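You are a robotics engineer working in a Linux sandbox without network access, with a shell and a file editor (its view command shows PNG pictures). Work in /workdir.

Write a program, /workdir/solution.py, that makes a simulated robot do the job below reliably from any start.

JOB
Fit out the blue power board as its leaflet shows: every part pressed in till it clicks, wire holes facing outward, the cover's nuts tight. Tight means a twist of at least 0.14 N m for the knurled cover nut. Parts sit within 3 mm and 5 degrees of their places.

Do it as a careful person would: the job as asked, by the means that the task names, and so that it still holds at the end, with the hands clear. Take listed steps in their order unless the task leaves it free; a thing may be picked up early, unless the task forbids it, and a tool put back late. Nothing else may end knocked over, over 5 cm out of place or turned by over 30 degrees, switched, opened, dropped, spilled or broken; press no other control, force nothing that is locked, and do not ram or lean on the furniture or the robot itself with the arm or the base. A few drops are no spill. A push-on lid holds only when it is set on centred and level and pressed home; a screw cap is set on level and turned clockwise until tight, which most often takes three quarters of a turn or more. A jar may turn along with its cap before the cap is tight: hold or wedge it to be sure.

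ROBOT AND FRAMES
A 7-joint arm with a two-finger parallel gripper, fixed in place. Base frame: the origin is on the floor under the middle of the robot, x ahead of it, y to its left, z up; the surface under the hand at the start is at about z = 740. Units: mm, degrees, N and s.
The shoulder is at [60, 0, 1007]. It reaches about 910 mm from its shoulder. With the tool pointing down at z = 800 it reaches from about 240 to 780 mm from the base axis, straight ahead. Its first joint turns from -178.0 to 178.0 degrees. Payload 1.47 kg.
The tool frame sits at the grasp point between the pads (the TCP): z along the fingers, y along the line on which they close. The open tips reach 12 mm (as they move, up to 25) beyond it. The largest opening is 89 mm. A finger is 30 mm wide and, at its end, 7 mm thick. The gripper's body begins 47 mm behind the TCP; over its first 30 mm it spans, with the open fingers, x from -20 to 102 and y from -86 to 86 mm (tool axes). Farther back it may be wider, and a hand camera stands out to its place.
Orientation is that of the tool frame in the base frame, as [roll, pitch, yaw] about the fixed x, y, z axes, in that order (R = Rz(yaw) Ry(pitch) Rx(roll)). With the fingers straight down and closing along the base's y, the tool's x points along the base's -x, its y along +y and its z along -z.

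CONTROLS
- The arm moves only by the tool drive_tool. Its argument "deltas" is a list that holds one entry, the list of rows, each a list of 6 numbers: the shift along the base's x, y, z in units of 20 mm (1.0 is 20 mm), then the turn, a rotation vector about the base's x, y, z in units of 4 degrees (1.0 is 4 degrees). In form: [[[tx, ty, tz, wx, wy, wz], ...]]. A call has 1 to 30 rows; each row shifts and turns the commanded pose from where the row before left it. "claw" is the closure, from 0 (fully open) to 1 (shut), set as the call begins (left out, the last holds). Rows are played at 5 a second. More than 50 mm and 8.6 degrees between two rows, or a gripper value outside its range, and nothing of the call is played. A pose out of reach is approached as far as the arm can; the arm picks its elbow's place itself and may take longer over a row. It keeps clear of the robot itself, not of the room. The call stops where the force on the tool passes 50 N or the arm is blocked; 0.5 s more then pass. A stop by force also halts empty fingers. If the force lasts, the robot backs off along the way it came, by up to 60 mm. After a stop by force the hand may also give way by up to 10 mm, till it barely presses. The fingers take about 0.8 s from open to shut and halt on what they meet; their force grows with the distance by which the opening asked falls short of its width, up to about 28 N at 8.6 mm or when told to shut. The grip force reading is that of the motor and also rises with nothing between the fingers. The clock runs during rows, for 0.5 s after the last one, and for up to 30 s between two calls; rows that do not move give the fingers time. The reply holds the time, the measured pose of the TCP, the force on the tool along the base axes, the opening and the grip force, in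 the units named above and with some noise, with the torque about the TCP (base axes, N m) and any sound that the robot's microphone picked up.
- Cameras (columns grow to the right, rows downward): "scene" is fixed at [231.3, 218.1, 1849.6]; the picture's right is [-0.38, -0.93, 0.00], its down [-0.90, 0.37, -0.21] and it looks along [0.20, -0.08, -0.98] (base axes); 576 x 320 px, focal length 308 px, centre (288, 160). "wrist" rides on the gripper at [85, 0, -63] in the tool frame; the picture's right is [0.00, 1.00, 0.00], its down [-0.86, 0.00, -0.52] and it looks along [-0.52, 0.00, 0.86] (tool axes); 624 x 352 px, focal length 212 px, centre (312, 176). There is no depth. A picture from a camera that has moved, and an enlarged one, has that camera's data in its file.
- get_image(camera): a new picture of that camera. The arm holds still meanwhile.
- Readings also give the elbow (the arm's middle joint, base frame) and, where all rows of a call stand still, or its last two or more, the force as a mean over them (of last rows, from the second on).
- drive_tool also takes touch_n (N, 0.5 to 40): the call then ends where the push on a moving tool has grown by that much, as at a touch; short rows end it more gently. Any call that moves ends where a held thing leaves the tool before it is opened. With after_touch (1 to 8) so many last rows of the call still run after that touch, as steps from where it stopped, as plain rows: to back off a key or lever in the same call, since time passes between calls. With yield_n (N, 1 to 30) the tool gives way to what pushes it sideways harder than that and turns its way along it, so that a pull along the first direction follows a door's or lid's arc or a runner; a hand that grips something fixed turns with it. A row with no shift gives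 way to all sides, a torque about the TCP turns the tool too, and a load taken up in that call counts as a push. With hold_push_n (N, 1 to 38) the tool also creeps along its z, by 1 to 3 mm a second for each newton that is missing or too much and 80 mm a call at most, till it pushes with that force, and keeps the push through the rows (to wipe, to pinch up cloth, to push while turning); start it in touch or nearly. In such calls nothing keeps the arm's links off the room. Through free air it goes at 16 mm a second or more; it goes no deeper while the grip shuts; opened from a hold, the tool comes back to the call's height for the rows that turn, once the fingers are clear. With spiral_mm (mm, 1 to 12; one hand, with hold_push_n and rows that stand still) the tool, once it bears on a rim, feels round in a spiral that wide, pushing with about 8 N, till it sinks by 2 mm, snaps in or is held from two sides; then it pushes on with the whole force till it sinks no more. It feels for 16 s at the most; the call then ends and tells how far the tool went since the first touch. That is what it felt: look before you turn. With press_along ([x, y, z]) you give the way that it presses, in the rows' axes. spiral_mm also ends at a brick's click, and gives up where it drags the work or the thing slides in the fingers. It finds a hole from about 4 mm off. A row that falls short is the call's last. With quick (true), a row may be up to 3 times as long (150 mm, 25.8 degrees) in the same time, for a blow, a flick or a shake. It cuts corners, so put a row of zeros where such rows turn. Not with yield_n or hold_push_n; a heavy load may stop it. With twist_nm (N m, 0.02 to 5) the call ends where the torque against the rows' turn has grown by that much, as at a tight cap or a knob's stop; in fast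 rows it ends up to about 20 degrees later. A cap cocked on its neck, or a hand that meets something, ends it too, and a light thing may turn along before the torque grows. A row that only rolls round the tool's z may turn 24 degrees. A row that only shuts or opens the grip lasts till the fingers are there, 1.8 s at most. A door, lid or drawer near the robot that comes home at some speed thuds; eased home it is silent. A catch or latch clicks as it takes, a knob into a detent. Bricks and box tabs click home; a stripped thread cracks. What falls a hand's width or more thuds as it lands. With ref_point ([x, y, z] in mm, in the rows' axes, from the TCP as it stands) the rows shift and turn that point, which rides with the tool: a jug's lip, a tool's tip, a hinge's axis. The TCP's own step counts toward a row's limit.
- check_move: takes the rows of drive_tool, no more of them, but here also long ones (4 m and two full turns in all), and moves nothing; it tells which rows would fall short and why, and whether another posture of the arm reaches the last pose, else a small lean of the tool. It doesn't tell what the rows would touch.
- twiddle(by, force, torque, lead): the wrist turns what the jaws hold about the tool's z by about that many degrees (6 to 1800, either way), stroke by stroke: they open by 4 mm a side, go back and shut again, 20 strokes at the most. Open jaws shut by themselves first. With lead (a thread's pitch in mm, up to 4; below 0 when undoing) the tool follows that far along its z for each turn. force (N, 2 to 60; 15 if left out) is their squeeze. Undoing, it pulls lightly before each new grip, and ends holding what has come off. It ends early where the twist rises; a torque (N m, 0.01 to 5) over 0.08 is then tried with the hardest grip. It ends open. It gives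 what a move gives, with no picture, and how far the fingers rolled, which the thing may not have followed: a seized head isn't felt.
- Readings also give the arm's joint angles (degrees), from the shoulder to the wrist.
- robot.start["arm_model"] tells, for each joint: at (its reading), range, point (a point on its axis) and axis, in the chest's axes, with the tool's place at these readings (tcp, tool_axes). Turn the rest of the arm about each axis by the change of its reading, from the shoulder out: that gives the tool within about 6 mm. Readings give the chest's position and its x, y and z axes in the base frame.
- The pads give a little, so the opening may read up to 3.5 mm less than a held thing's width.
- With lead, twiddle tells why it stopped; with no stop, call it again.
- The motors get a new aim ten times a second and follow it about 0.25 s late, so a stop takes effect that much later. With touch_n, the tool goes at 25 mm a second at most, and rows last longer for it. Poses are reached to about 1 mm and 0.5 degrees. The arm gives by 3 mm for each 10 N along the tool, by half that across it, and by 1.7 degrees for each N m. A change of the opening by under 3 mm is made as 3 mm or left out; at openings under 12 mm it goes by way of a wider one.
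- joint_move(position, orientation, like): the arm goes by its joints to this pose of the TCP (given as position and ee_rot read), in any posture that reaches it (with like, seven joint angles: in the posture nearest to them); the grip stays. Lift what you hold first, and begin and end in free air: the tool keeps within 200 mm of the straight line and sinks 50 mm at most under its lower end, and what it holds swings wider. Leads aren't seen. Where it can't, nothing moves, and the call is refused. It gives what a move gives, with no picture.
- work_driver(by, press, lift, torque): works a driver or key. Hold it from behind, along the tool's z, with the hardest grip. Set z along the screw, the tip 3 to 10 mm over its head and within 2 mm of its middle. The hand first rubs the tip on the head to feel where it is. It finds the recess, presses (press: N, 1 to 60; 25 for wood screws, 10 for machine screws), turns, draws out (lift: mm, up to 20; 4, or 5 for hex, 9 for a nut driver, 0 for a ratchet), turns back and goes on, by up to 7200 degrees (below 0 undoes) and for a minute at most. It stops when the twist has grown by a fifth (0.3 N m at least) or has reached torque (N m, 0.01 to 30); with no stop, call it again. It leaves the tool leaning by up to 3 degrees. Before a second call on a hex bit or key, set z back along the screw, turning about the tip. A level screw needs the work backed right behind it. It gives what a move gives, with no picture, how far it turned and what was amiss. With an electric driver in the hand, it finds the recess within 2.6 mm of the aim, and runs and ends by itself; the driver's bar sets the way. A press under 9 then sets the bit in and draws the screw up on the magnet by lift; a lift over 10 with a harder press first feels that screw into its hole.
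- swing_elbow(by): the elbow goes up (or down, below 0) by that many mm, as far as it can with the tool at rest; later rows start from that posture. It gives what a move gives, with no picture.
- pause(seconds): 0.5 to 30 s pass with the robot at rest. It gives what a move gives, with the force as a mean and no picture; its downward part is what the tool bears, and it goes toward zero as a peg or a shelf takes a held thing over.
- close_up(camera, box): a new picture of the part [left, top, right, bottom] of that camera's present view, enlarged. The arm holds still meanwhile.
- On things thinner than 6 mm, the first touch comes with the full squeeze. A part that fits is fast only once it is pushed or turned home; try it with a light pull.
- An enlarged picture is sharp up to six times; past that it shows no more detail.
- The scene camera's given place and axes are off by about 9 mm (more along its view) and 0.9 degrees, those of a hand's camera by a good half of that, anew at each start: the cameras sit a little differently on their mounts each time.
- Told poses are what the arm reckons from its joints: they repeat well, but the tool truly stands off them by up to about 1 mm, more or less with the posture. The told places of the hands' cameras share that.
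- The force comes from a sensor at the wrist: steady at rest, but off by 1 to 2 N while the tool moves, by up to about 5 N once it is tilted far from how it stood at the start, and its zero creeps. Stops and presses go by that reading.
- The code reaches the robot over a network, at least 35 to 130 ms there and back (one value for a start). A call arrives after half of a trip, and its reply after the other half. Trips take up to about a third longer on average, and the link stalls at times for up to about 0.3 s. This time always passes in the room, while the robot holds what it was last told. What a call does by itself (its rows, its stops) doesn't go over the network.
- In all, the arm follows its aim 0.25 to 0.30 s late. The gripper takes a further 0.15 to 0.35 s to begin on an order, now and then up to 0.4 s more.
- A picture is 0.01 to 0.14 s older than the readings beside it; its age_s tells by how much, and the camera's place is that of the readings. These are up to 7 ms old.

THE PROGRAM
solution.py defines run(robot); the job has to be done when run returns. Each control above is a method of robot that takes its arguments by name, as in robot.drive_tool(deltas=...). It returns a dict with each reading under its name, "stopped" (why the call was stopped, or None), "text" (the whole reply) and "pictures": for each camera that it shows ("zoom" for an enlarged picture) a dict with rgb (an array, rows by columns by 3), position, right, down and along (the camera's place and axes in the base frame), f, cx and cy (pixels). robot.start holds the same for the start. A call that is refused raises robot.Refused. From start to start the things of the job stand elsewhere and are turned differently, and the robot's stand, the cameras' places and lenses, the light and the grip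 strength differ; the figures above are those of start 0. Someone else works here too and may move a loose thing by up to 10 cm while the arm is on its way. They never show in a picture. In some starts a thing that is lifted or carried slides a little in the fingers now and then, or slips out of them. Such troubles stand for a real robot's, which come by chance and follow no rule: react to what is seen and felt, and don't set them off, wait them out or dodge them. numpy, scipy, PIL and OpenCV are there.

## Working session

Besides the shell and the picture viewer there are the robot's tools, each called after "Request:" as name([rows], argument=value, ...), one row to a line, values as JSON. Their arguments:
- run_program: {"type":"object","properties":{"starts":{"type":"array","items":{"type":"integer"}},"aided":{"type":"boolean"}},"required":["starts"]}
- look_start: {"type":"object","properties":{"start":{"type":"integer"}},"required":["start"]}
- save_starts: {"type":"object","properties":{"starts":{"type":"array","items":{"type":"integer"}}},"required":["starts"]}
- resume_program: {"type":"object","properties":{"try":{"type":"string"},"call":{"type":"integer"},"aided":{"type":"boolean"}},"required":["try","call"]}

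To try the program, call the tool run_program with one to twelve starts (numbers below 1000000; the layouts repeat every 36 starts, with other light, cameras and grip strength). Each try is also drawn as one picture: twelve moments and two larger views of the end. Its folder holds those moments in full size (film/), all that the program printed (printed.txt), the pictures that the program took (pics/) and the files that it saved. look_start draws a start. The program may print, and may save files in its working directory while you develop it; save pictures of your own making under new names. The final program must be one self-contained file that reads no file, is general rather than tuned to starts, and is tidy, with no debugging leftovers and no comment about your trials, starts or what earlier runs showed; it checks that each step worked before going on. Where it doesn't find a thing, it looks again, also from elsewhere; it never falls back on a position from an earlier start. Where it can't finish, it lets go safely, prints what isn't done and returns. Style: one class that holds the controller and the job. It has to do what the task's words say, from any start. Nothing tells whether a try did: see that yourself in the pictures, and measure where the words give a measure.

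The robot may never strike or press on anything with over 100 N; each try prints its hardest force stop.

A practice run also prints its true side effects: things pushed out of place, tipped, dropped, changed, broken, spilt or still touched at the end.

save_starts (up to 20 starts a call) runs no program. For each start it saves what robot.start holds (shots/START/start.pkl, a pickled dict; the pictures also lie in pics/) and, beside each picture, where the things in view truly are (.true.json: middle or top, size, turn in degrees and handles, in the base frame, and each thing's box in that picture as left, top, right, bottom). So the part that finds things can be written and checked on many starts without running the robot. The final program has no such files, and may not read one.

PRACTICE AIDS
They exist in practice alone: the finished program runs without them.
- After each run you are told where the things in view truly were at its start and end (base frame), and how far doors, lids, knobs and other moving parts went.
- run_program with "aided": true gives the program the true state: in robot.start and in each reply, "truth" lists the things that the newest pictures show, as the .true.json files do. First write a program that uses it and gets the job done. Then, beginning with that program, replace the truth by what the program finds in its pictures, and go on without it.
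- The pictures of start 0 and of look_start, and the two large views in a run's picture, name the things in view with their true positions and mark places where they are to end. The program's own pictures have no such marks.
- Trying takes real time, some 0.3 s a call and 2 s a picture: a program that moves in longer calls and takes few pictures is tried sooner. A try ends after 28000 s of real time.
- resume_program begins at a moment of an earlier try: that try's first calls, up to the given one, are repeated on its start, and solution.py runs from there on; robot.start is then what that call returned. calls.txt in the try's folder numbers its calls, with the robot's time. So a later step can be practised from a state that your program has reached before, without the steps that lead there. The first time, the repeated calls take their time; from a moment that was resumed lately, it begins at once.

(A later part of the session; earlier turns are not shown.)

```bash
cd /workdir; ls; ls dev dev/src; wc -l dev/src/*; cat dev/exp5.py; cat dev/build.py; cat dev/lg.sh
```

```text
dev
pics
runs
shots
solution.py
start0
dev:
ba0.py
ba1.py
base0.py
build.py
cr.py
debug.py
ed.py
exp1.py
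exp2.py
exp3.py
exp4.py
exp5.py
exp6.py
exp_base.py
fit_board.py
fit_fing.py
fit_parts.py
fit_trays.py
h0.npy
h1.pkl
lg.sh
lib.py
mo.py
mont.py
mount0.npy
o1.txt
o2.txt
ortho.py
p.py
prof
q.py
q2.py
rs.py
show.py
sim.py
src
src_020
src_024
src_026
st.py
t.py
tools.py
w0.pkl
w11.pkl
w12.pkl
w14.pkl
w20.pkl
w24.pkl
w27.pkl
w28.pkl
w3.pkl
w31.pkl
w4.pkl
w5.pkl

dev/src:
a_geom.py
b_shape.py
c_models.py
d_view.py
d_w_colour.py
e_search.py
f_arm.py
g_world.py
g_x_match.py
h_plan.py
m_control.py
    82 dev/src/a_geom.py
   126 dev/src/b_shape.py
   202 dev/src/c_models.py
   155 dev/src/d_view.py
   102 dev/src/d_w_colour.py
   208 dev/src/e_search.py
   103 dev/src/f_arm.py
   219 dev/src/g_world.py
   141 dev/src/g_x_match.py
   463 dev/src/h_plan.py
   711 dev/src/m_control.py
  2512 total
CAP=5200
import glob,sys
src=''.join(open(f).read() for f in sorted(glob.glob('/workdir/dev/src/*.py')))
open('/workdir/dev/lib.py','w').write(src)
extra=''.join(open(f).read() for f in sys.argv[1:] if f!='final')
if len(sys.argv)>1: open('/workdir/solution.py','w').write(src+extra)
#!/bin/bash
# short digest of a run's log
for d in /workdir/runs/$1*; do echo "#### $d"; python3 - $d <<'P'
import sys,re
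out=[];cur=None
for l in open(sys.argv[1]+'/printed.txt'):
    l=l.rstrip()
    if not l.strip(): continue
    m=re.match(r'\[(\d+) (\d+)s (\d+)\] +(.*)',l); t=m.group(4) if m else l
    if m: last=m
    if t.startswith('=='):
        n=t[3:].rsplit(' ',1)[0]
        if n!=cur: out.append(f'\n{m.group(1)} {n}:'); cur=n
    elif t.startswith('grasp'): g=re.search(r'\[(\w) ([\d.]+)',t); out.append(' '+(g.group(1)+str(round(float(g.group(2)))) if g else 'NOGRASP'))
    elif t.startswith("drag"): out.append(" D")
    elif t.startswith('push'): out.append('*' if 'SNAP' in t else '.')
    elif 'survey' in t: out.append(' <'+t.replace('survey ','').replace('missing [] ','').replace('new []','')[:110]+'>')
    elif 'twiddle' in t: out.append('T' if 'rose to the torque' in t else 't')
    elif 'REFUSED' in t: out.append(' REF')
    elif t.startswith('!') and 'left the tool' not in t: out.append(' !('+t[2:60]+')')
    elif not m: out.append(' {'+t.split(': ',1)[-1][:70]+'}')
print(''.join(out),last.groups()[:3])
P
done
```

```bash
cd /workdir; sed -n 1,420p dev/src/m_control.py
```

```text
# ---------------------------------------------------------------- the robot at work

CRUISE = 75    # how high above the table the hand travels
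TIGHT = 0.2    # the twist that the nuts are given, in N m
GO_ON = False
ROUNDS = 30    # how often a part is gone for


class Trouble(Exception):
    """A step didn't work out; it may be tried again."""


class BoardFitter:
    """The controller and the job."""

    def __init__(self, robot):
        self.robot = robot
        self.arm = arm_record(robot.start)
        self.hold, self.zero, self.clicks = None, np.zeros(3), 0
        self.note(robot.start)
        self.lens = robot.start["pictures"]["wrist"]
        self.mount = self.told = inverse(self.tool) @ camera_pose(self.lens)
        self.mount_quality, self.levelled, self.cast, self.first_views = 0.0, 0, None, []
        self.fixtures = [Record(name=name, shape=shape, colour=None, frame=None) for name, shape in
                         (("board", BOARD), ("small tray", SMALL_TRAY), ("relay tray", RELAY_TRAY))]
        self.board, self.steps = self.fixtures[0], job_parts()
        self.parts = [part for step in self.steps for part in step]
        self.foreign, self.stale = np.zeros((EXTENT / 4).astype(int), np.float32), True
        self.board_doubted = False

    def things(self, *absent):
        """The known things on the table."""
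        return [thing for thing in self.fixtures + self.parts
                if thing.frame is not None and not any(thing is other for other in absent)]

    def scene(self, *absent):
        """What the planners need to know."""
        return Record(arm=self.arm, joints=self.joints, fixtures=self.fixtures,
                      terrain=make_terrain(self.things(*absent), self.foreign))

    # ------------------------------------------------------------ moving

    def note(self, reply):
        self.reply = reply
        self.tool = pose(reply["position"], Rotation.from_euler("xyz", reply["ee_rot"], degrees=True).as_matrix())
        self.joints = np.array(reply["joint angles"], float)
        self.opening = float(reply["grip_width"])
        self.force = np.array(reply.get("mean force", reply["wrist_force"]), float) - self.zero
        self.clicks += "heard: snap" in reply.get("text", "")
        if self.hold and self.opening < max(1.5, self.hold.width - 8):
            self.hold, self.stale = None, True
            raise Trouble("it slipped out of the fingers")
        return reply

    def play(self, rows, **options):
        """Plays rows given in mm and degrees."""
        rows = np.array(rows, float).reshape(-1, 6) / (20, 20, 20, 4, 4, 4)
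        return self.note(self.robot.drive_tool(deltas=[rows.tolist()], **options))

    def line(self, target, pace=30.0, rest=0, **options):
        """Goes straight to a pose, by pace mm a row at most; tells whether it got through."""
        way = np.r_[target[:3, 3] - self.tool[:3, 3], turn_vector(target[:3, :3] @ self.tool[:3, :3].T)]
        count = int(max(1, np.ceil(length(way[:3]) / pace), np.ceil(length(way[3:]) / 7)))
        rows = [way / count] * count + [np.zeros(6)] * rest
        for first in range(0, len(rows), 30):
            if self.play(rows[first:first + 30], **options)["stopped"]:
                return False
        return True

    def shift(self, way, pace=30.0, **options):
        return self.line(shifted(self.tool, way), pace, **options)

    def settle(self, target, within=0.35, tries=4):
        """Makes up for what the arm falls short of a pose close by."""
        for _ in range(tries):
            off, turned = gap(self.tool, target)
            if off < within and turned < 0.5:
                break
            self.line(target, 10)

    def grip(self, opening):
        if abs(opening - self.opening) > 1.5:
            self.play(np.zeros((4, 6)), claw=float(np.clip(1 - opening / WIDEST, 0, 1)))

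    def let_go(self, play):
        """Opens the jaws by so much; the part that they held is then where they had it."""
        hold, self.hold = self.hold, None
        hold.part.frame, hold.part.failed = self.tool @ hold.frame, []
        self.grip(max(hold.width + play, 13))

    def touch(self, target, force, pace=2.0):
        """Goes from free air toward a pose; if it meets something, it eases off till it hardly presses
        and says so."""
        self.zero = self.zero + self.force
        if self.line(target, pace, touch_n=force):
            return False
        self.play(np.zeros((3, 6)))
        self.play([np.r_[0, 0, 0.3 * max(0, self.force[2]) + 0.4, 0, 0, 0], np.zeros(6), np.zeros(6)])
        return True

    def push(self, height, rim, limit, rocking=False):
        """Presses down in steps till a click, the limit of force, or until height() says that it is down;
        above the height rim it presses gently. It gives way to the sides, but takes back the arm's own
        drift under the load. It either rocks a part that sticks, or stops where one slides off."""
        first, sent, clicks, rocked = self.tool[:3, 3], np.zeros(3), self.clicks, 0
        for _ in range(32):
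            rocked += rocking and self.force[2] > 18.5
            astray = first + turn(Z * 100 * rocked)[:, 0] * min(0.6 * rocked, 1.6) - self.tool[:3, 3]
            aside = 0.2 * self.force * (self.force[2] > 2) + (0.9 if rocking else 0.4) * astray * (self.force[2] > 4)
            step = np.r_[aside[:2], -1.9 * (self.force[2] < limit)]
            self.play([np.r_[step, 0, 0, 0], np.zeros(6), np.zeros(6)])
            sent += step
            slid = self.force[2] > 11 and length((self.tool[:3, 3] - first)[:2]) > 2.4
            spent = rocked > 8 if rocking else slid or self.force[2] > (limit if height() < rim else min(limit, 13))
            if self.clicks > clicks or height() < -2.5 or spent:
                break
        self.play([np.r_[0.9 * (self.tool[:3, 3] - first - sent), 0, 0, 0], np.zeros(6), np.zeros(6)])

    def swing(self, target, joints):
        """Goes to a pose by the joints; where that is refused, along the same curve in rows."""
        angles = Rotation.from_matrix(target[:3, :3]).as_euler("xyz", degrees=True)
        try:
            self.note(self.robot.joint_move(position=target[:3, 3].tolist(), orientation=angles.tolist(),
                                            like=joints.tolist()))
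        except self.robot.Refused:
            curve = forward(self.arm, np.linspace(self.joints, joints, int(np.abs(joints - self.joints).max() / 2) + 3))[0]
            curve[0], curve[-1] = self.tool, target
            rows = np.c_[np.diff(curve[:, :3, 3], axis=0),
                         turn_vector(curve[1:, :3, :3] @ np.swapaxes(curve[:-1, :3, :3], 1, 2))]
            for first in range(0, len(rows), 30):
                if self.play(rows[first:first + 30])["stopped"]:
                    break
        if self.reply["stopped"] or gap(self.tool, target)[0] > 25:
            self.stale = True
            raise Trouble("the arm was stopped on its way")

    def load(self):
        """The corners of what the hand holds, in the tool's frame."""
        return carry(self.hold.frame, self.hold.part.shape.corners) if self.hold else np.zeros((0, 3))

    def rise(self, scene):
        """Takes the hand up and out into the open."""
        for stop in way_out(scene, self.tool, self.opening, self.load(), CRUISE):
            if gap(self.tool, stop)[0] > 4:
                self.line(stop)

    def travel(self, target):
        """Goes to a pose over everything that is in the way, and comes down to it with care."""
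        scene = self.scene()
        if self.hold:
            self.hold.carried = True
        self.rise(scene)
        scene.joints = self.joints
        above, outside = way_out(scene, target, self.opening, self.load(), CRUISE)
        route = route_to(scene, outside, self.opening, self.load())
        for joints in route:
            self.swing(outside if joints is route[-1] else forward(self.arm, joints[None])[0][0], joints)
        if gap(outside, above)[0] > 1:
            self.line(above)
        if gap(above, target)[0] > 1:
            self.come_down(target)

    def come_down(self, target):
        if not self.line(target, 5, touch_n=7):
            self.stale = True
            raise Trouble("the hand met something on its way down")

    # ------------------------------------------------------------ seeing

    def picture(self, point=None, zoom=1.0):
        """A view of the hand camera, enlarged about a point."""
        if zoom <= 1:
            picture = self.robot.get_image(camera="wrist")["pictures"]["wrist"]
        else:
            size = np.array(self.lens["rgb"].shape[1::-1])
            local = carry(inverse(self.tool @ self.mount), point)
            middle = local[:2] / local[2] * self.lens["f"] + (self.lens["cx"], self.lens["cy"])
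            span = np.round(size / zoom)
            corner = np.clip(np.round(middle - span / 2), 0, size - span)
            box = [int(value) for value in (*corner, *(corner + span))]
            picture = self.robot.close_up(camera="wrist", box=box)["pictures"]["zoom"]
        return make_view(picture, self.opening, self.tool, self.mount)

    def look(self, point, radius, *absent):
        """A view of what lies within radius of a point, with the known things marked in it."""
        depth = carry(inverse(self.tool @ self.mount), point)[2]
        view = self.picture(point, min(6, self.lens["cy"] * depth / self.lens["f"] / radius))
        return add_backdrop(add_colours(view, *self.cast), self.things(*absent))

    def look_around(self, point, size, radius, distance, *absent):
        """Views of a thing of about this size from three sides."""
        self.rise(self.scene())
        self.grip(WIDEST)
        views = []
        for tool in viewpoints(self.scene(*absent), self.mount, point, size, distance, 3):
            self.travel(tool)
            views.append(self.look(point, radius, *absent))
        if not views:
            raise Trouble("there is no place to look from")
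        return views

    def calibrate(self, tool):
        """Finds the camera's true place on the hand, from how it sees the fingers."""
        self.travel(tool)
        views = []
        for opening in (16, 50, WIDEST):
            self.grip(opening)
            views.append(self.picture(carry(self.tool, Z * 10), 2.2 if opening > 60 else 3.5))
        mount, quality = fit_mount(views, self.told)
        if quality > self.mount_quality:
            self.mount, self.mount_quality = mount, quality

    def survey(self, aside=0):
        """Looks over the whole table, and finds the board, the trays, the parts and what else is there."""
        if self.cast is None:
            self.calibrate(pose((520, 0, TABLE + 160), DOWN))
        self.rise(self.scene())
        self.grip(WIDEST)
        views = []
        for eye, point, yaw in survey_stations(aside):
            self.travel(viewing_pose(self.mount, eye, point, yaw))
            views.append(self.picture(point, 2))
        self.cast = self.cast or colour_cast(views)
        shifted_fixtures = self.find_fixtures([add_colours(view, *self.cast) for view in views])
        self.find_parts(views, [] if aside else self.first_views)
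        again = not self.first_views and self.mount_quality < 0.92
        self.first_views = self.first_views or views
        if again:
            spot = free_spots(self.scene())[0][0]
            self.calibrate(pose(spot + turn(Z * bearing_of(spot)) @ (85, 0, 105), hand_down(bearing_of(spot))))
        for fixture in shifted_fixtures:
            self.measure_fixture(fixture)
        if again and gap(views[0].camera, views[0].tool @ self.mount)[1] > 0.3:
            for view in views:
                view.camera = view.tool @ self.mount
            self.find_parts(views, [])
        self.stale = False

    def find_fixtures(self, views):
        """Finds the board and the trays; returns those that aren't where they were."""
        filled, news = mosaic(views, lambda view: ~view.bare, 4, TABLE + 6)[0][..., 0], []
        for fixture in self.fixtures:
            frame = find_fixture(views, filled, 4, fixture.shape)
            if frame is not None and (fixture.frame is None or not same_place(fixture, frame)):
                self.put_fixture(fixture, frame)
                news.append(fixture)
        if self.board.frame is None:
            raise Trouble("the board isn't to be seen")
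        return news

    def put_fixture(self, fixture, frame):
        fixture.frame = frame
        for part in self.parts:
            if part.fitted:
                part.frame = self.board.frame @ part.seat

    def measure_fixture(self, fixture):
        """The exact pose of the board or a tray, and which way round it lies."""
        views = self.look_around(fixture.frame[:3, 3] + Z * 25, 30, 125, 260, fixture)
        fits = [fit_fixture(views, fixture.shape, fixture.frame @ flat_pose(0, 0, 0, yaw)) for yaw in (0, 180)]
        frame, share = max(fits, key=lambda fit: fit[1])
        if share < 0.3:
            self.stale = True
            raise Trouble(f"the {fixture.name} isn't where it was seen")
        self.put_fixture(fixture, flat_pose(*frame[:2, 3], TABLE, yaw_of(frame)))

    def check_fixtures(self, views, point, reach):
        """Brings the poses of the board and the trays near a point up to date; they may have been nudged."""
        for fixture in self.fixtures:
            if fixture.frame is not None and over(fixture, point, reach):
                frame = match_nearby([add_backdrop(view, self.things(fixture)) for view in views], fixture)
                if frame is None:
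                    self.measure_fixture(fixture)
                else:
                    self.put_fixture(fixture, frame)

    def find_parts(self, views, older):
        """Keeps the loose parts that are where they were, and looks for the others, first where the
        views differ from older ones. Then it maps what else is there."""
        def mark_known():
            for view in views:
                add_backdrop(view, [thing for thing in self.things() if thing.shape is not COVER or thing.fitted])

        loose = [part for part in self.parts if not part.fitted and part.shape is not COVER]
        last = [part.frame for part in loose]
        for part in loose:
            part.frame = None
        mark_known()
        for part, frame in zip(loose, last):
            if frame is not None and still_there(views, part, frame):
                part.frame = frame
        mark_known()
        heights = carve(views)
        big, fence = bulky(heights), out_of_bounds(strangers(heights, self.things()))
        usual, flat = big | footprint([self.board], 0), np.zeros(big.shape)
        passes = [(signs_of, 0.85, usual, flat), (signs_of, 0.33, usual, flat), (signs_of, 0.33, big, flat),
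                  (signs_of, 0.3, ndimage.binary_erosion(big, iterations=5), flat)]
        for view, old in zip(views, older):
            add_changes(view, old)
        if older:
            passes.insert(0, (new_signs_of, 0.2, flat > 0, self.scene().terrain.wide))
        for signs, least, shunned, ground in passes:
            missing = [part for part in loose if part.frame is None]
            if missing:
                known = [part for part in self.parts if part.frame is not None]
                take_stock(views, missing, known, signs, least, shunned | fence, ground)
                mark_known()
        for part in self.parts:
            if part.shape is COVER and not part.fitted:
                part.frame = find_cover(views)
            if part.frame is None:
                part.refuted = []
        self.foreign = strangers(carve(views), self.things())

    def lose(self, part, why):
        """Gives up what was known of a part's place."""
        part.refuted.append(carry(part.frame, part.shape.middle))
        part.frame, self.stale = None, True
        raise Trouble(why)

    def inspect(self, part):
        """Finds a loose part's exact pose from close by, and makes sure that it is the right one."""
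        shape = part.shape
        for _ in range(2):
            middle = carry(part.frame, shape.middle)
            if shape is COVER:
                views = self.look_around(middle, 20, 115, 240, part)
                found = match_cover(views, part.frame)
            else:
                views = self.look_around(middle, shape.radius, shape.radius + 22, 185, part)
                self.check_fixtures(views, middle, shape.radius + 6)
                found = match_closely([add_backdrop(view, self.things(part)) for view in views], part, middle)
            if found is None:
                self.lose(part, "it isn't where it was seen")
            part.frame = found.frame
            if length(carry(found.frame, shape.middle) - middle) < 17:
                break
        if shape is not COVER:
            twin, found = true_identity(views, part, found, [other for other in self.parts if not other.fitted])
            if twin is not part:
                elsewhere, twin.frame = twin.frame, found.frame
                if elsewhere is None or any(within(twin.shape, elsewhere, place, 5) for place in part.refuted):
                    self.lose(part, f"that is the {twin.name}")
                part.refuted.append(carry(found.frame, shape.middle))
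                part.frame = elsewhere
                raise Trouble(f"that is the {twin.name}")
        middle, lowest = carry(found.frame, shape.middle), carry(found.frame, shape.corners)[:, 2].min() - TABLE
        near = length(table_grid(4, 0)[..., :2] - middle[:2]) < shape.radius + 25
        if lowest > 8 and not footprint(self.things(part), 0)[cells(near, middle)]:
            self.foreign[near & (self.foreign < 40)] = lowest
        part.frame = on_support(shape, found.frame, self.scene(part).terrain)
        if abs(lowest) < 1.8 and shape is not COVER:
            self.level_camera(part.frame[2, 3] - found.frame[2, 3])

    def level_camera(self, sunk):
        """Corrects the camera's place, so that on the whole things are seen neither in nor over the table."""
        self.levelled += 1
        self.mount = shifted(self.mount, -Z * sunk / (self.levelled + 2))

    def see_hold(self, *views):
        """Finds how the held part sits in the fingers; it may have slid."""
        hold, down = self.hold, -self.tool[2, :3]
        downs = [hold.down, hold.down + down, down] if hold.carried else []
        hold.down, hold.carried = down, False
        frame, hold.share = match_held(views, hold.part.shape, hold.frame, downs)
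        if hold.share > 0.22:
            hold.frame = frame
        for view in views:
            view.screens.append((view.tool @ hold.frame, hold.part.shape.boxes))

    def look_at_hold(self):
        shape, frame = self.hold.part.shape, self.tool @ self.hold.frame
        if shape is COVER:
            self.see_hold(*[self.look(carry(frame, (x, 0, 10)), 22) for x in (-87, 87)])
        else:
            self.see_hold(self.look(carry(frame, shape.middle), shape.radius + 8))

    def see_board(self, *views):
        """The board's pose as the arm meets it in this posture."""
        frame, share = match_board(views, self.board.frame)
        self.board_doubted = share < 0.27 or gap(frame, self.board.frame)[0] > 2.5
        if share < 0.27:
            raise Trouble("the board isn't where it was")
        return frame

    # ------------------------------------------------------------ handling

    def pick(self, part, grasp):
        """Takes a part, after a last look at it, and lifts it."""
        part.shoves = min(part.shoves, 1)
        self.grip(grasp.opening)
        self.travel(shifted(grasp.tool, grasp.up * 40))
        middle = carry(part.frame, part.shape.middle)
        change = last_change(self.look(middle, part.shape.radius + 12, part), part)
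        if change is None:
            part.failed.append(grasp.tool)
            raise Trouble("it doesn't look as it did")
        target, part.frame = change @ grasp.tool, change @ part.frame
        self.line(shifted(target, grasp.up * 24), 8, touch_n=6)
        self.settle(shifted(target, grasp.up * 24))
        room = hand_room(self.scene(part).terrain, grasp.tool, (grasp.width, grasp.opening))
        if self.touch(shifted(target, grasp.up * (-2.4 if room < 1.2 else 0)), 2.5):
            error = self.tool[2, 3] - 0.4 - (target[2, 3] - room)
            target = shifted(target, Z * error * (abs(error) < 1.5 and room < 1.2))
            if target[2, 3] - self.tool[2, 3] > 0.5:
                self.shift(Z * (target[2, 3] - self.tool[2, 3] - 0.2))
        else:
            self.line(target, 4)
        if (self.tool[:3, 3] - target[:3, 3]) @ grasp.up < 2.5:
            self.grip(0)
        if not grasp.width - (3.1 if grasp.width > 8 else 2.7) < self.opening < max(grasp.span + 1, grasp.width + 2.1):
            part.failed.append(grasp.tool)
            self.grip(grasp.opening)
            self.shift(grasp.up * 40)
            raise Trouble("the jaws didn't get it")
        squared = self.opening < grasp.width + 0.3 * (grasp.span - grasp.width)
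        frame = inverse(self.tool) @ (target @ grasp.held if squared else part.frame)
        body = part.shape.body.mean(0)
        frame[1, 3] += (carry(grasp.held, body) - carry(frame, body))[1]
        self.hold, part.frame = Record(part=part, frame=frame, width=self.opening, carried=False), None
```

```bash
cd /workdir; sed -n 420,720p dev/src/m_control.py
```

```text
        self.hold, part.frame = Record(part=part, frame=frame, width=self.opening, carried=False), None
        self.shift(grasp.up * 10, 5)
        self.shift(grasp.up * 35, 18)
        self.look_at_hold()

    def shove(self, part, plan):
        """Shoves a part over what it lies on."""
        part.shoves += 1
        self.grip(WIDEST)
        self.travel(shifted(plan.tool, Z * 16))
        self.settle(shifted(plan.tool, Z * 16))
        if not self.touch(shifted(plan.tool, Z * -1.5), 2.5):
            self.play(np.zeros((3, 6)))
            if self.force[2] > 0.5:
                self.shift(Z * (0.5 + 0.3 * self.force[2]))
        first = self.tool
        self.shift(plan.stroke, 2.5, touch_n=3.5)
        short = length(plan.stroke) - gap(first, self.tool)[0]
        self.shift(unit(plan.stroke) * -1.5)
        self.shift(Z * 35, 12)
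        part.frame, part.failed = shifted(part.frame, unit(plan.way) * max(0, length(plan.way) - short)), []

    def put_down(self):
        """Sets the held part down, as near to upright as this hold allows."""
        hold, scene = self.hold, self.scene()
        shape = hold.part.shape
        ways = sorted(resting_ways(shape, hold.frame[None], hold.width), key=lambda way: way[2][0] + 20 * ~way[3][0])
        for purpose, up in [way[:2] for way in ways] + [(FETCH, -hold.frame[2, :3])]:
            frame = place_for(scene, shape, hold.frame, hold.width, up)
            if frame is not None:
                break
        else:
            raise Trouble("there is no room to put it down")
        hold.part.aims.append(purpose)
        self.travel(shifted(frame, Z * 22) @ inverse(hold.frame))
        self.look_at_hold()
        target = frame @ inverse(hold.frame)
        self.line(shifted(target, Z * 12), 5)
        self.settle(shifted(target, Z * 12))
        self.touch(shifted(target, Z * -1.5), 1.5, 1.5)
        self.let_go(10)
        self.shift(Z * 35, 12)

    def hover(self, seat, height):
        """Brings the held part over its seat, and returns the seat as the camera sees it from there."""
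        hold, on_board = self.hold, inverse(self.board.frame) @ seat
        hold.seat = seat
        self.travel(shifted(seat, Z * (height + 45)) @ inverse(hold.frame))
        wide = self.look(seat[:3, 3], 105, self.board)
        wide.screens.append((self.tool @ hold.frame, hold.part.shape.boxes))
        seat = self.see_board(wide) @ on_board
        self.come_down(shifted(seat, Z * height) @ inverse(hold.frame))
        if hold.part.shape is COVER:
            self.look_at_hold()
            near = self.look(seat[:3, 3], 95, self.board)
            near.screens.append((self.tool @ hold.frame, COVER.boxes))
        else:
            near = self.look(seat[:3, 3] + Z * (height - 3), 38, self.board)
            self.see_hold(near)
        self.check_hold()
        return sharpen_board([near, wide], seat @ inverse(on_board)) @ on_board

    def check_hold(self):
        """Makes sure that the held part, which may have slid or turned, can still be fitted."""
        hold, shape = self.hold, self.hold.part.shape
        tool = shifted(hold.seat, Z * max(shape.caught + 1.5, 6)) @ inverse(hold.frame)
        if not upright(shape, hold.frame) or hand_room(self.scene().terrain, tool, (hold.width,)) < 0:
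            raise Trouble("it has shifted in the fingers")
        if hold.share < 0.42 and shape is not COVER and hold.part.doubts < 2:
            hold.part.doubts += 1
            raise Trouble("it isn't clear how it sits in the fingers")

    def lower_onto(self, seat, clear, rim, deep, limit):
        """Lowers the held part from a clear height to its seat, and feels about for the way in till it
        clicks or gets below the height deep. Above the height rim it is pressed gently."""
        def height():
            return (self.tool @ self.hold.frame)[2, 3] - seat[2, 3]

        tries = [(0, 0, 0), (1.8, 0, 0), (-1.8, 0, 0), (0, 1.6, 0), (0, -1.6, 0), (3.4, 0, 0), (-3.4, 0, 0)]
        if self.hold.part.shape is BUZZER:
            tries[1:1] = [(0, 0, 14), (0, 0, -14)]
        ways, clicks = unit(self.tool[:3, :2].T * (1, 1, 0)), self.clicks
        for aside, across, yaw in tries:
            start = shifted(seat @ flat_pose(0, 0, clear, yaw), (aside, across) @ ways) @ inverse(self.hold.frame)
            self.line(start, 3)
            self.settle(start, 0.4, 3)
            self.touch(shifted(start, Z * -(clear + 1)), 2.5)
            if self.clicks == clicks:
                self.push(height, rim, limit)
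            if self.clicks > clicks or height() < deep:
                return
            self.shift(Z * (clear + 1 - height()), 4)
            self.look_at_hold()
            self.check_hold()
        self.board_doubted = True
        raise Trouble("it doesn't go in")

    def seated_pose(self, part, seat):
        """A part's pose against its seat, seen from where the hand is, or None if it isn't there."""
        view = self.look(carry(seat, part.shape.body.mean(0)), part.shape.radius + 10, part)
        return match_seated(view, part.shape, seat)

    def press_in(self, part, seat):
        """Presses the held part into its socket, and tells whether it clicked."""
        shape = part.shape
        seat = self.hover(seat, shape.pins + 9)
        clicks = self.clicks
        self.lower_onto(seat, shape.pins + 3.5, shape.pins - 0.6, shape.caught + 1, 21)
        self.let_go(6)
        self.shift(Z * (shape.body[1, 2] + 18), 12)
        return self.clicks > clicks

    def press_home(self, part, seat):
        """Gives a part that stands in its socket the last push, with the shut fingertips."""
        shape, scene = part.shape, self.scene(part)
        top = carry(part.frame, Z * shape.body[1, 2])
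        yaws = yaw_of(seat) + np.arange(0, 360, 90) + 90 * (part.colour == "green")
        tools = pose(np.r_[top[:2], seat[2, 3] + shape.body[1, 2] + tip_of(0)], [hand_down(yaw) for yaw in yaws])
        costs = np.array([0, 1, 0, 1]) + 9 * (hand_room(scene.terrain, tools, (0,)) < 0)
        home = tools[cheapest(scene.arm, scene.terrain, scene.joints, tools, costs) or 0]
        above = shifted(home, Z * (part.frame[2, 3] - seat[2, 3] + 4))
        self.grip(0)
        self.travel(shifted(above, Z * 12))
        self.line(above, 6)
        self.settle(above)
        clicks = self.clicks
        self.touch(home, 2.5)
        if self.clicks == clicks:
            self.push(lambda: self.tool[2, 3] - home[2, 3], 99, 36, True)
        left = self.tool[2, 3] - home[2, 3]
        self.shift(Z * 25, 12)
        if self.clicks == clicks:
            self.grip(45)
            off = self.seated_pose(part, seat)
            if off is None or off[2, 3] > 0.9 or abs(left) > 1.5:
                raise Trouble("it hasn't clicked home")

    def put_on_cover(self, part, seat):
        """Lowers the held cover over the studs."""
        seat = self.hover(seat, STUD_TOP - COVER_REST - 7)
        self.lower_onto(seat, STUD_TOP - COVER_REST - 10, 1.8, 1.8, 5)
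        self.let_go(8)
        self.shift(Z * 35, 12)

    def screw_on(self, part, seat):
        """Slips the held nut onto its stud and tightens it."""
        seat = self.hover(seat, STUD_TOP - seat[2, 3] + TABLE + 7)
        self.lower_onto(seat, STUD_TOP - COVER_REST - 15 + 2.5, 9, 9, 7)
        self.let_go(9)
        self.tighten(part, seat)

    def tighten(self, part, seat):
        """Turns the nut between the open jaws till the twist has twice risen to what is asked."""
        start, tight = pose(seat[:3, 3] + Z * (5 + tip_of(22)), hand_down(yaw_of(self.tool))), 0
        for _ in range(9):
            self.line(start, 3)
            self.settle(start, 0.3)
            stopped = self.note(self.robot.twiddle(by=1440, force=15, torque=TIGHT, lead=0.8))["stopped"]
            tight = tight + 1 if "rose to the torque" in (stopped or "") else 0
            if tight == 2:
                break
        self.shift(Z * 35, 12)
        off = self.seated_pose(part, seat)
        if tight < 2 or off is None or off[2, 3] > 4:
            raise Trouble("it isn't tight on the cover")

    def finish(self, part):
        """Takes up the work on a part that is already in its socket or on a stud; tells whether it was."""
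        for other in (other for other in self.parts if other is part or other.shape is part.shape is NUT):
            for seat in seats_of(other, self.board):
                off, turned = (inverse(seat) @ part.frame)[:3, 3], gap(seat, part.frame)[1]
                if part.shape.pins and length(off[:2]) < 2.5 and off[2] < part.shape.pins - 0.4 and turned < 12:
                    self.press_home(part, seat)
                    return True
                if part.shape is NUT and length(off[:2]) < 4.5 and off[2] < 11:
                    if other.fitted:
                        self.lose(part, f"that is the {other.name}")
                    part.seat, other.seat = other.seat, part.seat
                    seat = shifted(seat, np.r_[part.frame[:2, 3] - seat[:2, 3], 0])
                    self.grip(36)
                    self.travel(pose(seat[:3, 3] + Z * (9 + tip_of(22)), hand_down(bearing_of(seat[:3, 3]))))
                    self.tighten(part, seat)
                    return True
        return False

    # ------------------------------------------------------------ the job

    def make_room(self, part):
        """Moves aside a loose neighbour that keeps the jaws from a part; tells whether there is one."""
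        near = sorted((other for other in self.parts if other is not part and other.frame is not None and not other.fitted),
                      key=lambda other: gap(other.frame, part.frame)[0])
        for other in near[:3]:
            grasp = gap(other.frame, part.frame)[0] < 130 and choose_grasp(self.scene(part, other), part)
            if grasp and grasp.risk < RISKY:
                self.inspect(other)
                grasp = choose_grasp(self.scene(other), other, False)
                if grasp:
                    self.pick(other, grasp)
                    self.put_down()
                    return True
        return False

    def take(self, part, to_fit):
        """Picks a part up or, if it lies awkwardly, makes that easier. Tells whether it is held."""
        scene = self.scene(part)
        grasp = choose_grasp(scene, part, to_fit)
        if grasp is None or grasp.risk > RISKY:
            plan = part.shoves < 2 and part.shape is not COVER and choose_shove(scene, part, 3)
            if not plan and (grasp is None or len(part.failed) > 1):
                if self.make_room(part):
                    return False
                plan = part.shape is not COVER and choose_shove(scene, part, -12)
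            if plan:
                self.shove(part, plan)
                return False
        if grasp is None:
            raise Trouble("the jaws can't get at it")
        self.pick(part, grasp)
        return True

    def advance(self, part):
        """Takes a part and fits it or, if it doesn't lie right for that, sets it down better.
        Tells whether it is fitted."""
        for aside in (0, 9, -9):
            if self.stale or part.frame is None:
                self.survey(aside)
        if part.frame is None:
            part.rounds += ROUNDS // 2
            raise Trouble("it isn't to be seen")
        if self.board_doubted:
            self.measure_fixture(self.board)
            self.board_doubted = False
        self.inspect(part)
        if self.finish(part):
            return True
        to_fit = part.shape is not BUZZER or leaning(part.frame) or part.rounds > 5
        if not self.take(part, to_fit):
            return False
        seat = seat_for(self.scene(), part, self.hold.frame, self.hold.width, 0.9) if to_fit else None
        if seat is None:
            self.put_down()
            return False
        if part.shape.pins:
            return self.press_in(part, seat)
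        (self.put_on_cover if part.shape is COVER else self.screw_on)(part, seat)
        return True

    def free_hand(self):
        """Puts down whatever the hand holds, and takes the hand up."""
        for _ in range(3):
            try:
                self.rise(self.scene())
                if self.hold:
                    self.put_down()
                    self.rise(self.scene())
                return
            except (Trouble, self.robot.Refused) as trouble:
                print(f"While freeing the hand: {trouble}")

    def fit(self, part):
        """Goes for a part till it is fitted or has had its rounds."""
        while not part.fitted and part.rounds < ROUNDS:
            part.rounds += 1
            try:
                if self.advance(part):
                    part.fitted, part.frame = True, self.board.frame @ part.seat
            except (Trouble, self.robot.Refused) as trouble:
                print(f"{part.name}: {trouble}")
                self.free_hand()

    def fit_out(self):
        """Works through the leaflet's steps in their order."""
        for aside in (0, 9, -9):
            try:
                if self.stale:
                    self.survey(aside)
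            except (Trouble, self.robot.Refused) as trouble:
                print(f"While looking over the table: {trouble}")
        for step in self.steps * (self.board.frame is not None):
            # The leaning hand needs the next socket empty, and its wrist is freer facing away from the base.
            inward = step[0].shape is FUSE and self.board.frame[:2, 0] @ unit(self.board.frame[:2, 3]) < -0.5
            for part in step[::-1] if inward else step:
                self.fit(part)
            if not all(part.fitted for part in step) and not GO_ON:
                break
        self.free_hand()
        left = [part.name for part in self.parts if not part.fitted]
        print("Not fitted: " + ", ".join(left) if left else "The board is fitted out.")


def run(robot):
    BoardFitter(robot).fit_out()
```

```bash
cd /workdir; cat dev/debug.py; ls runs | tail -20
```

```text
import pickle,time
np.set_printoptions(suppress=True,precision=1,linewidth=200)
def draw(view,shape,frame,img=None,color=(255,0,255)):
    if img is None: img=(255*(view.rgb/255.)**(1/1.4)).astype(np.uint8)
    idx,p,c=seen_edges(shape,carry(inverse(frame),view.camera[:3,3])); P=carry(frame,p); sc=view.screens; view.screens=[]; g=in_sight(view,P); view.screens=sc
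    T=shape.tangent[idx]@frame[:3,:3].T*shape.span[idx,None]*.18
    for a,b in zip(project(view,(P-T)[g])[0],project(view,(P+T)[g])[0]):
        cv2.line(img,tuple((a*16).astype(int).tolist()),tuple((b*16).astype(int).tolist()),color,1,cv2.LINE_AA,4)
    return img
D=Record(n=0,s=None,t=time.time(),calls=0)
def pack(v): return dict(png=cv2.imencode('.jpg',v.rgb[...,::-1],[1,96])[1],tool=v.tool,camera=v.camera,f=v.f,centre=v.centre,opening=v.opening)
def keep(tag,views,draws,**more):
    D.n+=1; ims=[]
    for v in views[:3]:
        im=None
        for sh,f in draws:
            if f is not None: im=draw(v,sh,f,im)
        ims.append(v.rgb if im is None else im)
    cv2.imwrite(f'x{D.n:03d}_{tag}.jpg',np.hstack(ims)[...,::-1])
    pickle.dump(dict(views=[pack(v) for v in views],things={t.name:t.frame for t in D.s.things()},cast=D.s.cast,part=D.part,**more),open(f'x{D.n:03d}_{tag}.pkl','wb')); return f'x{D.n:03d}'
def fmt(x):
    if isinstance(x,(float,np.floating)): return f'{x:.2f}'.rstrip('0').rstrip('.')
    if isinstance(x,(list,tuple,np.ndarray)): return '['+' '.join(fmt(round(float(y),1) if isinstance(x,np.ndarray) and np.ndim(y)==0 else y) for y in x)+']'
    return str(x)
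def log(*a): print(f"[{D.calls} {D.s.reply['clock']:.0f}s {time.time()-D.t:.0f}]",*map(fmt,a),flush=True)
def spy(name):
    def deco(after):
        old=globals()[name]
        def new(*a,**k):
            r=old(*a,**k); after(r,*a,**k); return r
        globals()[name]=new
    return deco
def rel(a,b): return a[:3,3]-b[:3,3],turn_vector(a[:3,:3]@b[:3,:3].T)
@spy('match_closely')
def _(r,views,part,spot):
    n=keep('insp',views,[(part.shape,r and r.frame)],prior=part.frame,name=part.name,got=r and r.frame)
    if r: log(n,'insp',part.name,carry(r.frame,part.shape.middle),'up',r.frame[2,:3].round(2).tolist(),'low',carry(r.frame,part.shape.corners)[:,2].min()-740,'sc',r.score,r.share,r.fill,'lead',D.lead,'shade',shade_of(views,r).round(2).tolist())
    else: log(n,'insp NONE',part.name,spot)
@spy('match_nearby')
def _(r,views,fx): log('  near',fx.name,*(['NONE'] if r is None else rel(r,fx.frame)))
@spy('best_turn')
def _(r,*a): D.lead=r.lead
@spy('match_cover')
def _(r,views,frame): log(keep('cover',views,[(COVER,r and r.frame)],prior=frame),'cover',r and (r.frame[:3,3],yaw_of(r.frame),r.share))
@spy('last_change')
def _(r,view,part):
    f=part.frame if r is None else r@part.frame; log(keep('last',[view],[(part.shape,f)],prior=part.frame,name=part.name),'last',*(['NONE'] if r is None else rel(f,part.frame)),edge_support([view],part.shape,f)[1])
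@spy('match_held')
def _(r,views,shape,held,downs): log(keep('held',views,[(shape,views[0].tool@r[0])],prior=held,got=r[0],downs=downs),'held',*rel(r[0],held),r[1])
@spy('sharpen_board')
def _(r,views,frame): log(keep('sharp',views,[(BOARD,r)],prior=frame),'sharp',*rel(r,frame),edge_support(views[:1],BOARD,r)[1])
@spy('match_seated')
def _(r,view,shape,seat): log(keep('seated',[view],[(shape,None if r is None else seat@r)],seat=seat),'seated',*(['NONE'] if r is None else rel(r,np.eye(4))))
@spy('choose_grasp')
def _(g,scene,part,*a): log('grasp',part.name,g and ('FSLK'[g.purpose],round(g.cost,1),'risk',round(g.risk,1),'tilt',round(angle_between(g.tool[:3,2],-Z)),'w',round(g.width,1),round(g.opening,1),'jaws',(g.held[1,:3]).round(1).tolist()))
@spy('fit_mount')
def _(r,views,told): log('mount',*rel(r[0],told),r[1])
class Counted:
    def __init__(s,r): s.r=r; s.start=r.start; s.Refused=r.Refused
    def __getattr__(s,n):
        def f(**k):
            D.calls+=1
            try: r=getattr(s.r,n)(**k)
            except s.r.Refused as e: log('REFUSED',n,str(e)[:150]); raise
            h=[l for l in r['text'].split('\n') if l.startswith('heard')]; st=r.get('stopped')
            if (h and 'snap' not in h[0]) or st and 'changed by as much' not in st or n=='twiddle': log('  !',n,h,st and st[:110],r.get('position'),r.get('fingers rolled',''),r.get('ft_torque') if n=='twiddle' else '')
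            if 'truth' in r: D.truth=r['truth']
            return r
        return f
class Debug(BoardFitter):
    def __init__(s,r): D.s=s; D.part=None; super().__init__(Counted(r))
    def advance(s,part):
        if time.time()-D.t>CAP or part.name in SKIP or ONLY and not any(o in part.name for o in ONLY): part.rounds=999; return False
        D.part=part.name; log('==',part.name,part.rounds)
        pickle.dump(dict(calls=D.calls,told=s.told,start=D.start,mount=s.mount,q=s.mount_quality,cast=s.cast,foreign=s.foreign.astype(np.uint16),stale=s.stale,frames={t.name:t.frame for t in s.fixtures+s.parts},fitted=[p.name for p in s.parts if p.fitted]),open(f's{D.calls:04d}.pkl','wb'))
        try: return super().advance(part)
        except (Trouble,s.robot.Refused): raise
        except Exception:
            import traceback; print('BUG',traceback.format_exc()[-900:]); part.rounds+=4; raise Trouble('bug')
    def find_parts(s,views,older):
        before={p.name:p.frame for p in s.parts}; super().find_parts(views,older); D.n+=1
        pickle.dump(dict(views=[pack(v) for v in views],before=before,things={t.name:t.frame for t in s.things()},cast=s.cast,fitted=[p.name for p in s.parts if p.fitted]),open(f'x{D.n:03d}_survey.pkl','wb'))
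        log(f'x{D.n:03d} survey missing',[t.name for t in s.fixtures+s.parts if t.frame is None],'new',[(p.name,p.frame[:3,3].round().tolist()) for p in s.parts if p.frame is not None and not p.fitted and p.frame is not before[p.name] and D.n>1])
    def see_board(s,*views):
        b=s.board.frame; f=None
        try: f=super().see_board(*views); return f
        finally: log(keep('board',list(views),[(BOARD,b if f is None else f)],prior=b,hold=s.hold and s.hold.frame),'board',*(['NONE'] if f is None else rel(f,b)),edge_support(views,BOARD,b if f is None else f)[1])
    def touch(s,target,*a):
        c=s.clicks; r=super().touch(target,*a); log('  touch',r,s.tool[:3,3]-target[:3,3],s.force,'zero',s.zero,'SNAP'*(s.clicks>c)); return r
    def push(s,height,rim,limit,firm=False):
        L=[]; c=s.clicks; p0=s.tool[:3,3]
        def h():
            v=height(); t=f'{v:.1f}:{s.force[2]:.0f}'+(f'({s.tool[0,3]-p0[0]:.1f},{s.tool[1,3]-p0[1]:.1f})' if s.force[2]>12 else '')
            if not L or L[-1]!=t: L.append(t)
            return v
        super().push(h,rim,limit,firm); log('  push',' '.join(L),'SNAP' if s.clicks>c else 'no snap',round(height(),1),s.force)
    def shove(s,part,p): log('drag',part.name,p.way,p.stroke,'tilt',round(angle_between(p.tool[:3,2],-Z)),unit(p.way)@p.tool[:3,:3]); super().shove(part,p); log('  shoved to',carry(part.frame,part.shape.middle))
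    def measure_fixture(s,f): b=f.frame; super().measure_fixture(f); log('fixture',f.name,f.frame[:2,3],round(yaw_of(f.frame),1),*rel(f.frame,b))
    def level_camera(s,k): super().level_camera(k); log('  level',k)
    def grip(s,o):
        super().grip(o)
        if o==0: log('  shut',s.opening,s.force)
    def let_go(s,p): log('  let go',(s.tool@s.hold.frame)[:3,3],'tilt',angle_between(s.tool[:3,2],-Z)); super().let_go(p)
def run(robot):
    if RESUME:
        d=pickle.load(open(RESUME,'rb')); st=d.get('start') or pickle.load(open('/workdir/shots/0/start.pkl','rb'))
        robot.start={**robot.start,**{k:st[k] for k in ('pictures','arm_model','chest position','chest axes')}}
    D.start={k:robot.start[k] for k in ('arm_model','chest position','chest axes')}; D.start['pictures']=dict(wrist={**robot.start['pictures']['wrist'],'rgb':np.broadcast_to(np.uint8(0),robot.start['pictures']['wrist']['rgb'].shape)[...,:1]})
    s=CLASS(robot)
    if RESUME:
        s.mount,s.mount_quality,s.cast,s.foreign,s.stale=d['mount'],d['q'],d['cast'],d['foreign'].astype(np.float32),d['stale']; D.calls=d['calls']
        s.told=d.get('told',s.told); s.levelled=5
        for t in s.fixtures+s.parts: t.frame=d['frames'][t.name]
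        for p in s.parts: p.fitted=p.name in d['fitted']
    s.fit_out()
    print(' \n'*1200)
RESUME=None
CAP=3600
ONLY=()
SKIP=()
GO_ON=True
CLASS=Debug
019_start0
020_start14
020_start27
020_start28
020_start3
021_start0
022_start0
023_start12
023_start14
023_start27
023_start3
024_start12
024_start14
024_start27
024_start3
025_start12
026_start41
026_start47
026_start56
026_start60
```

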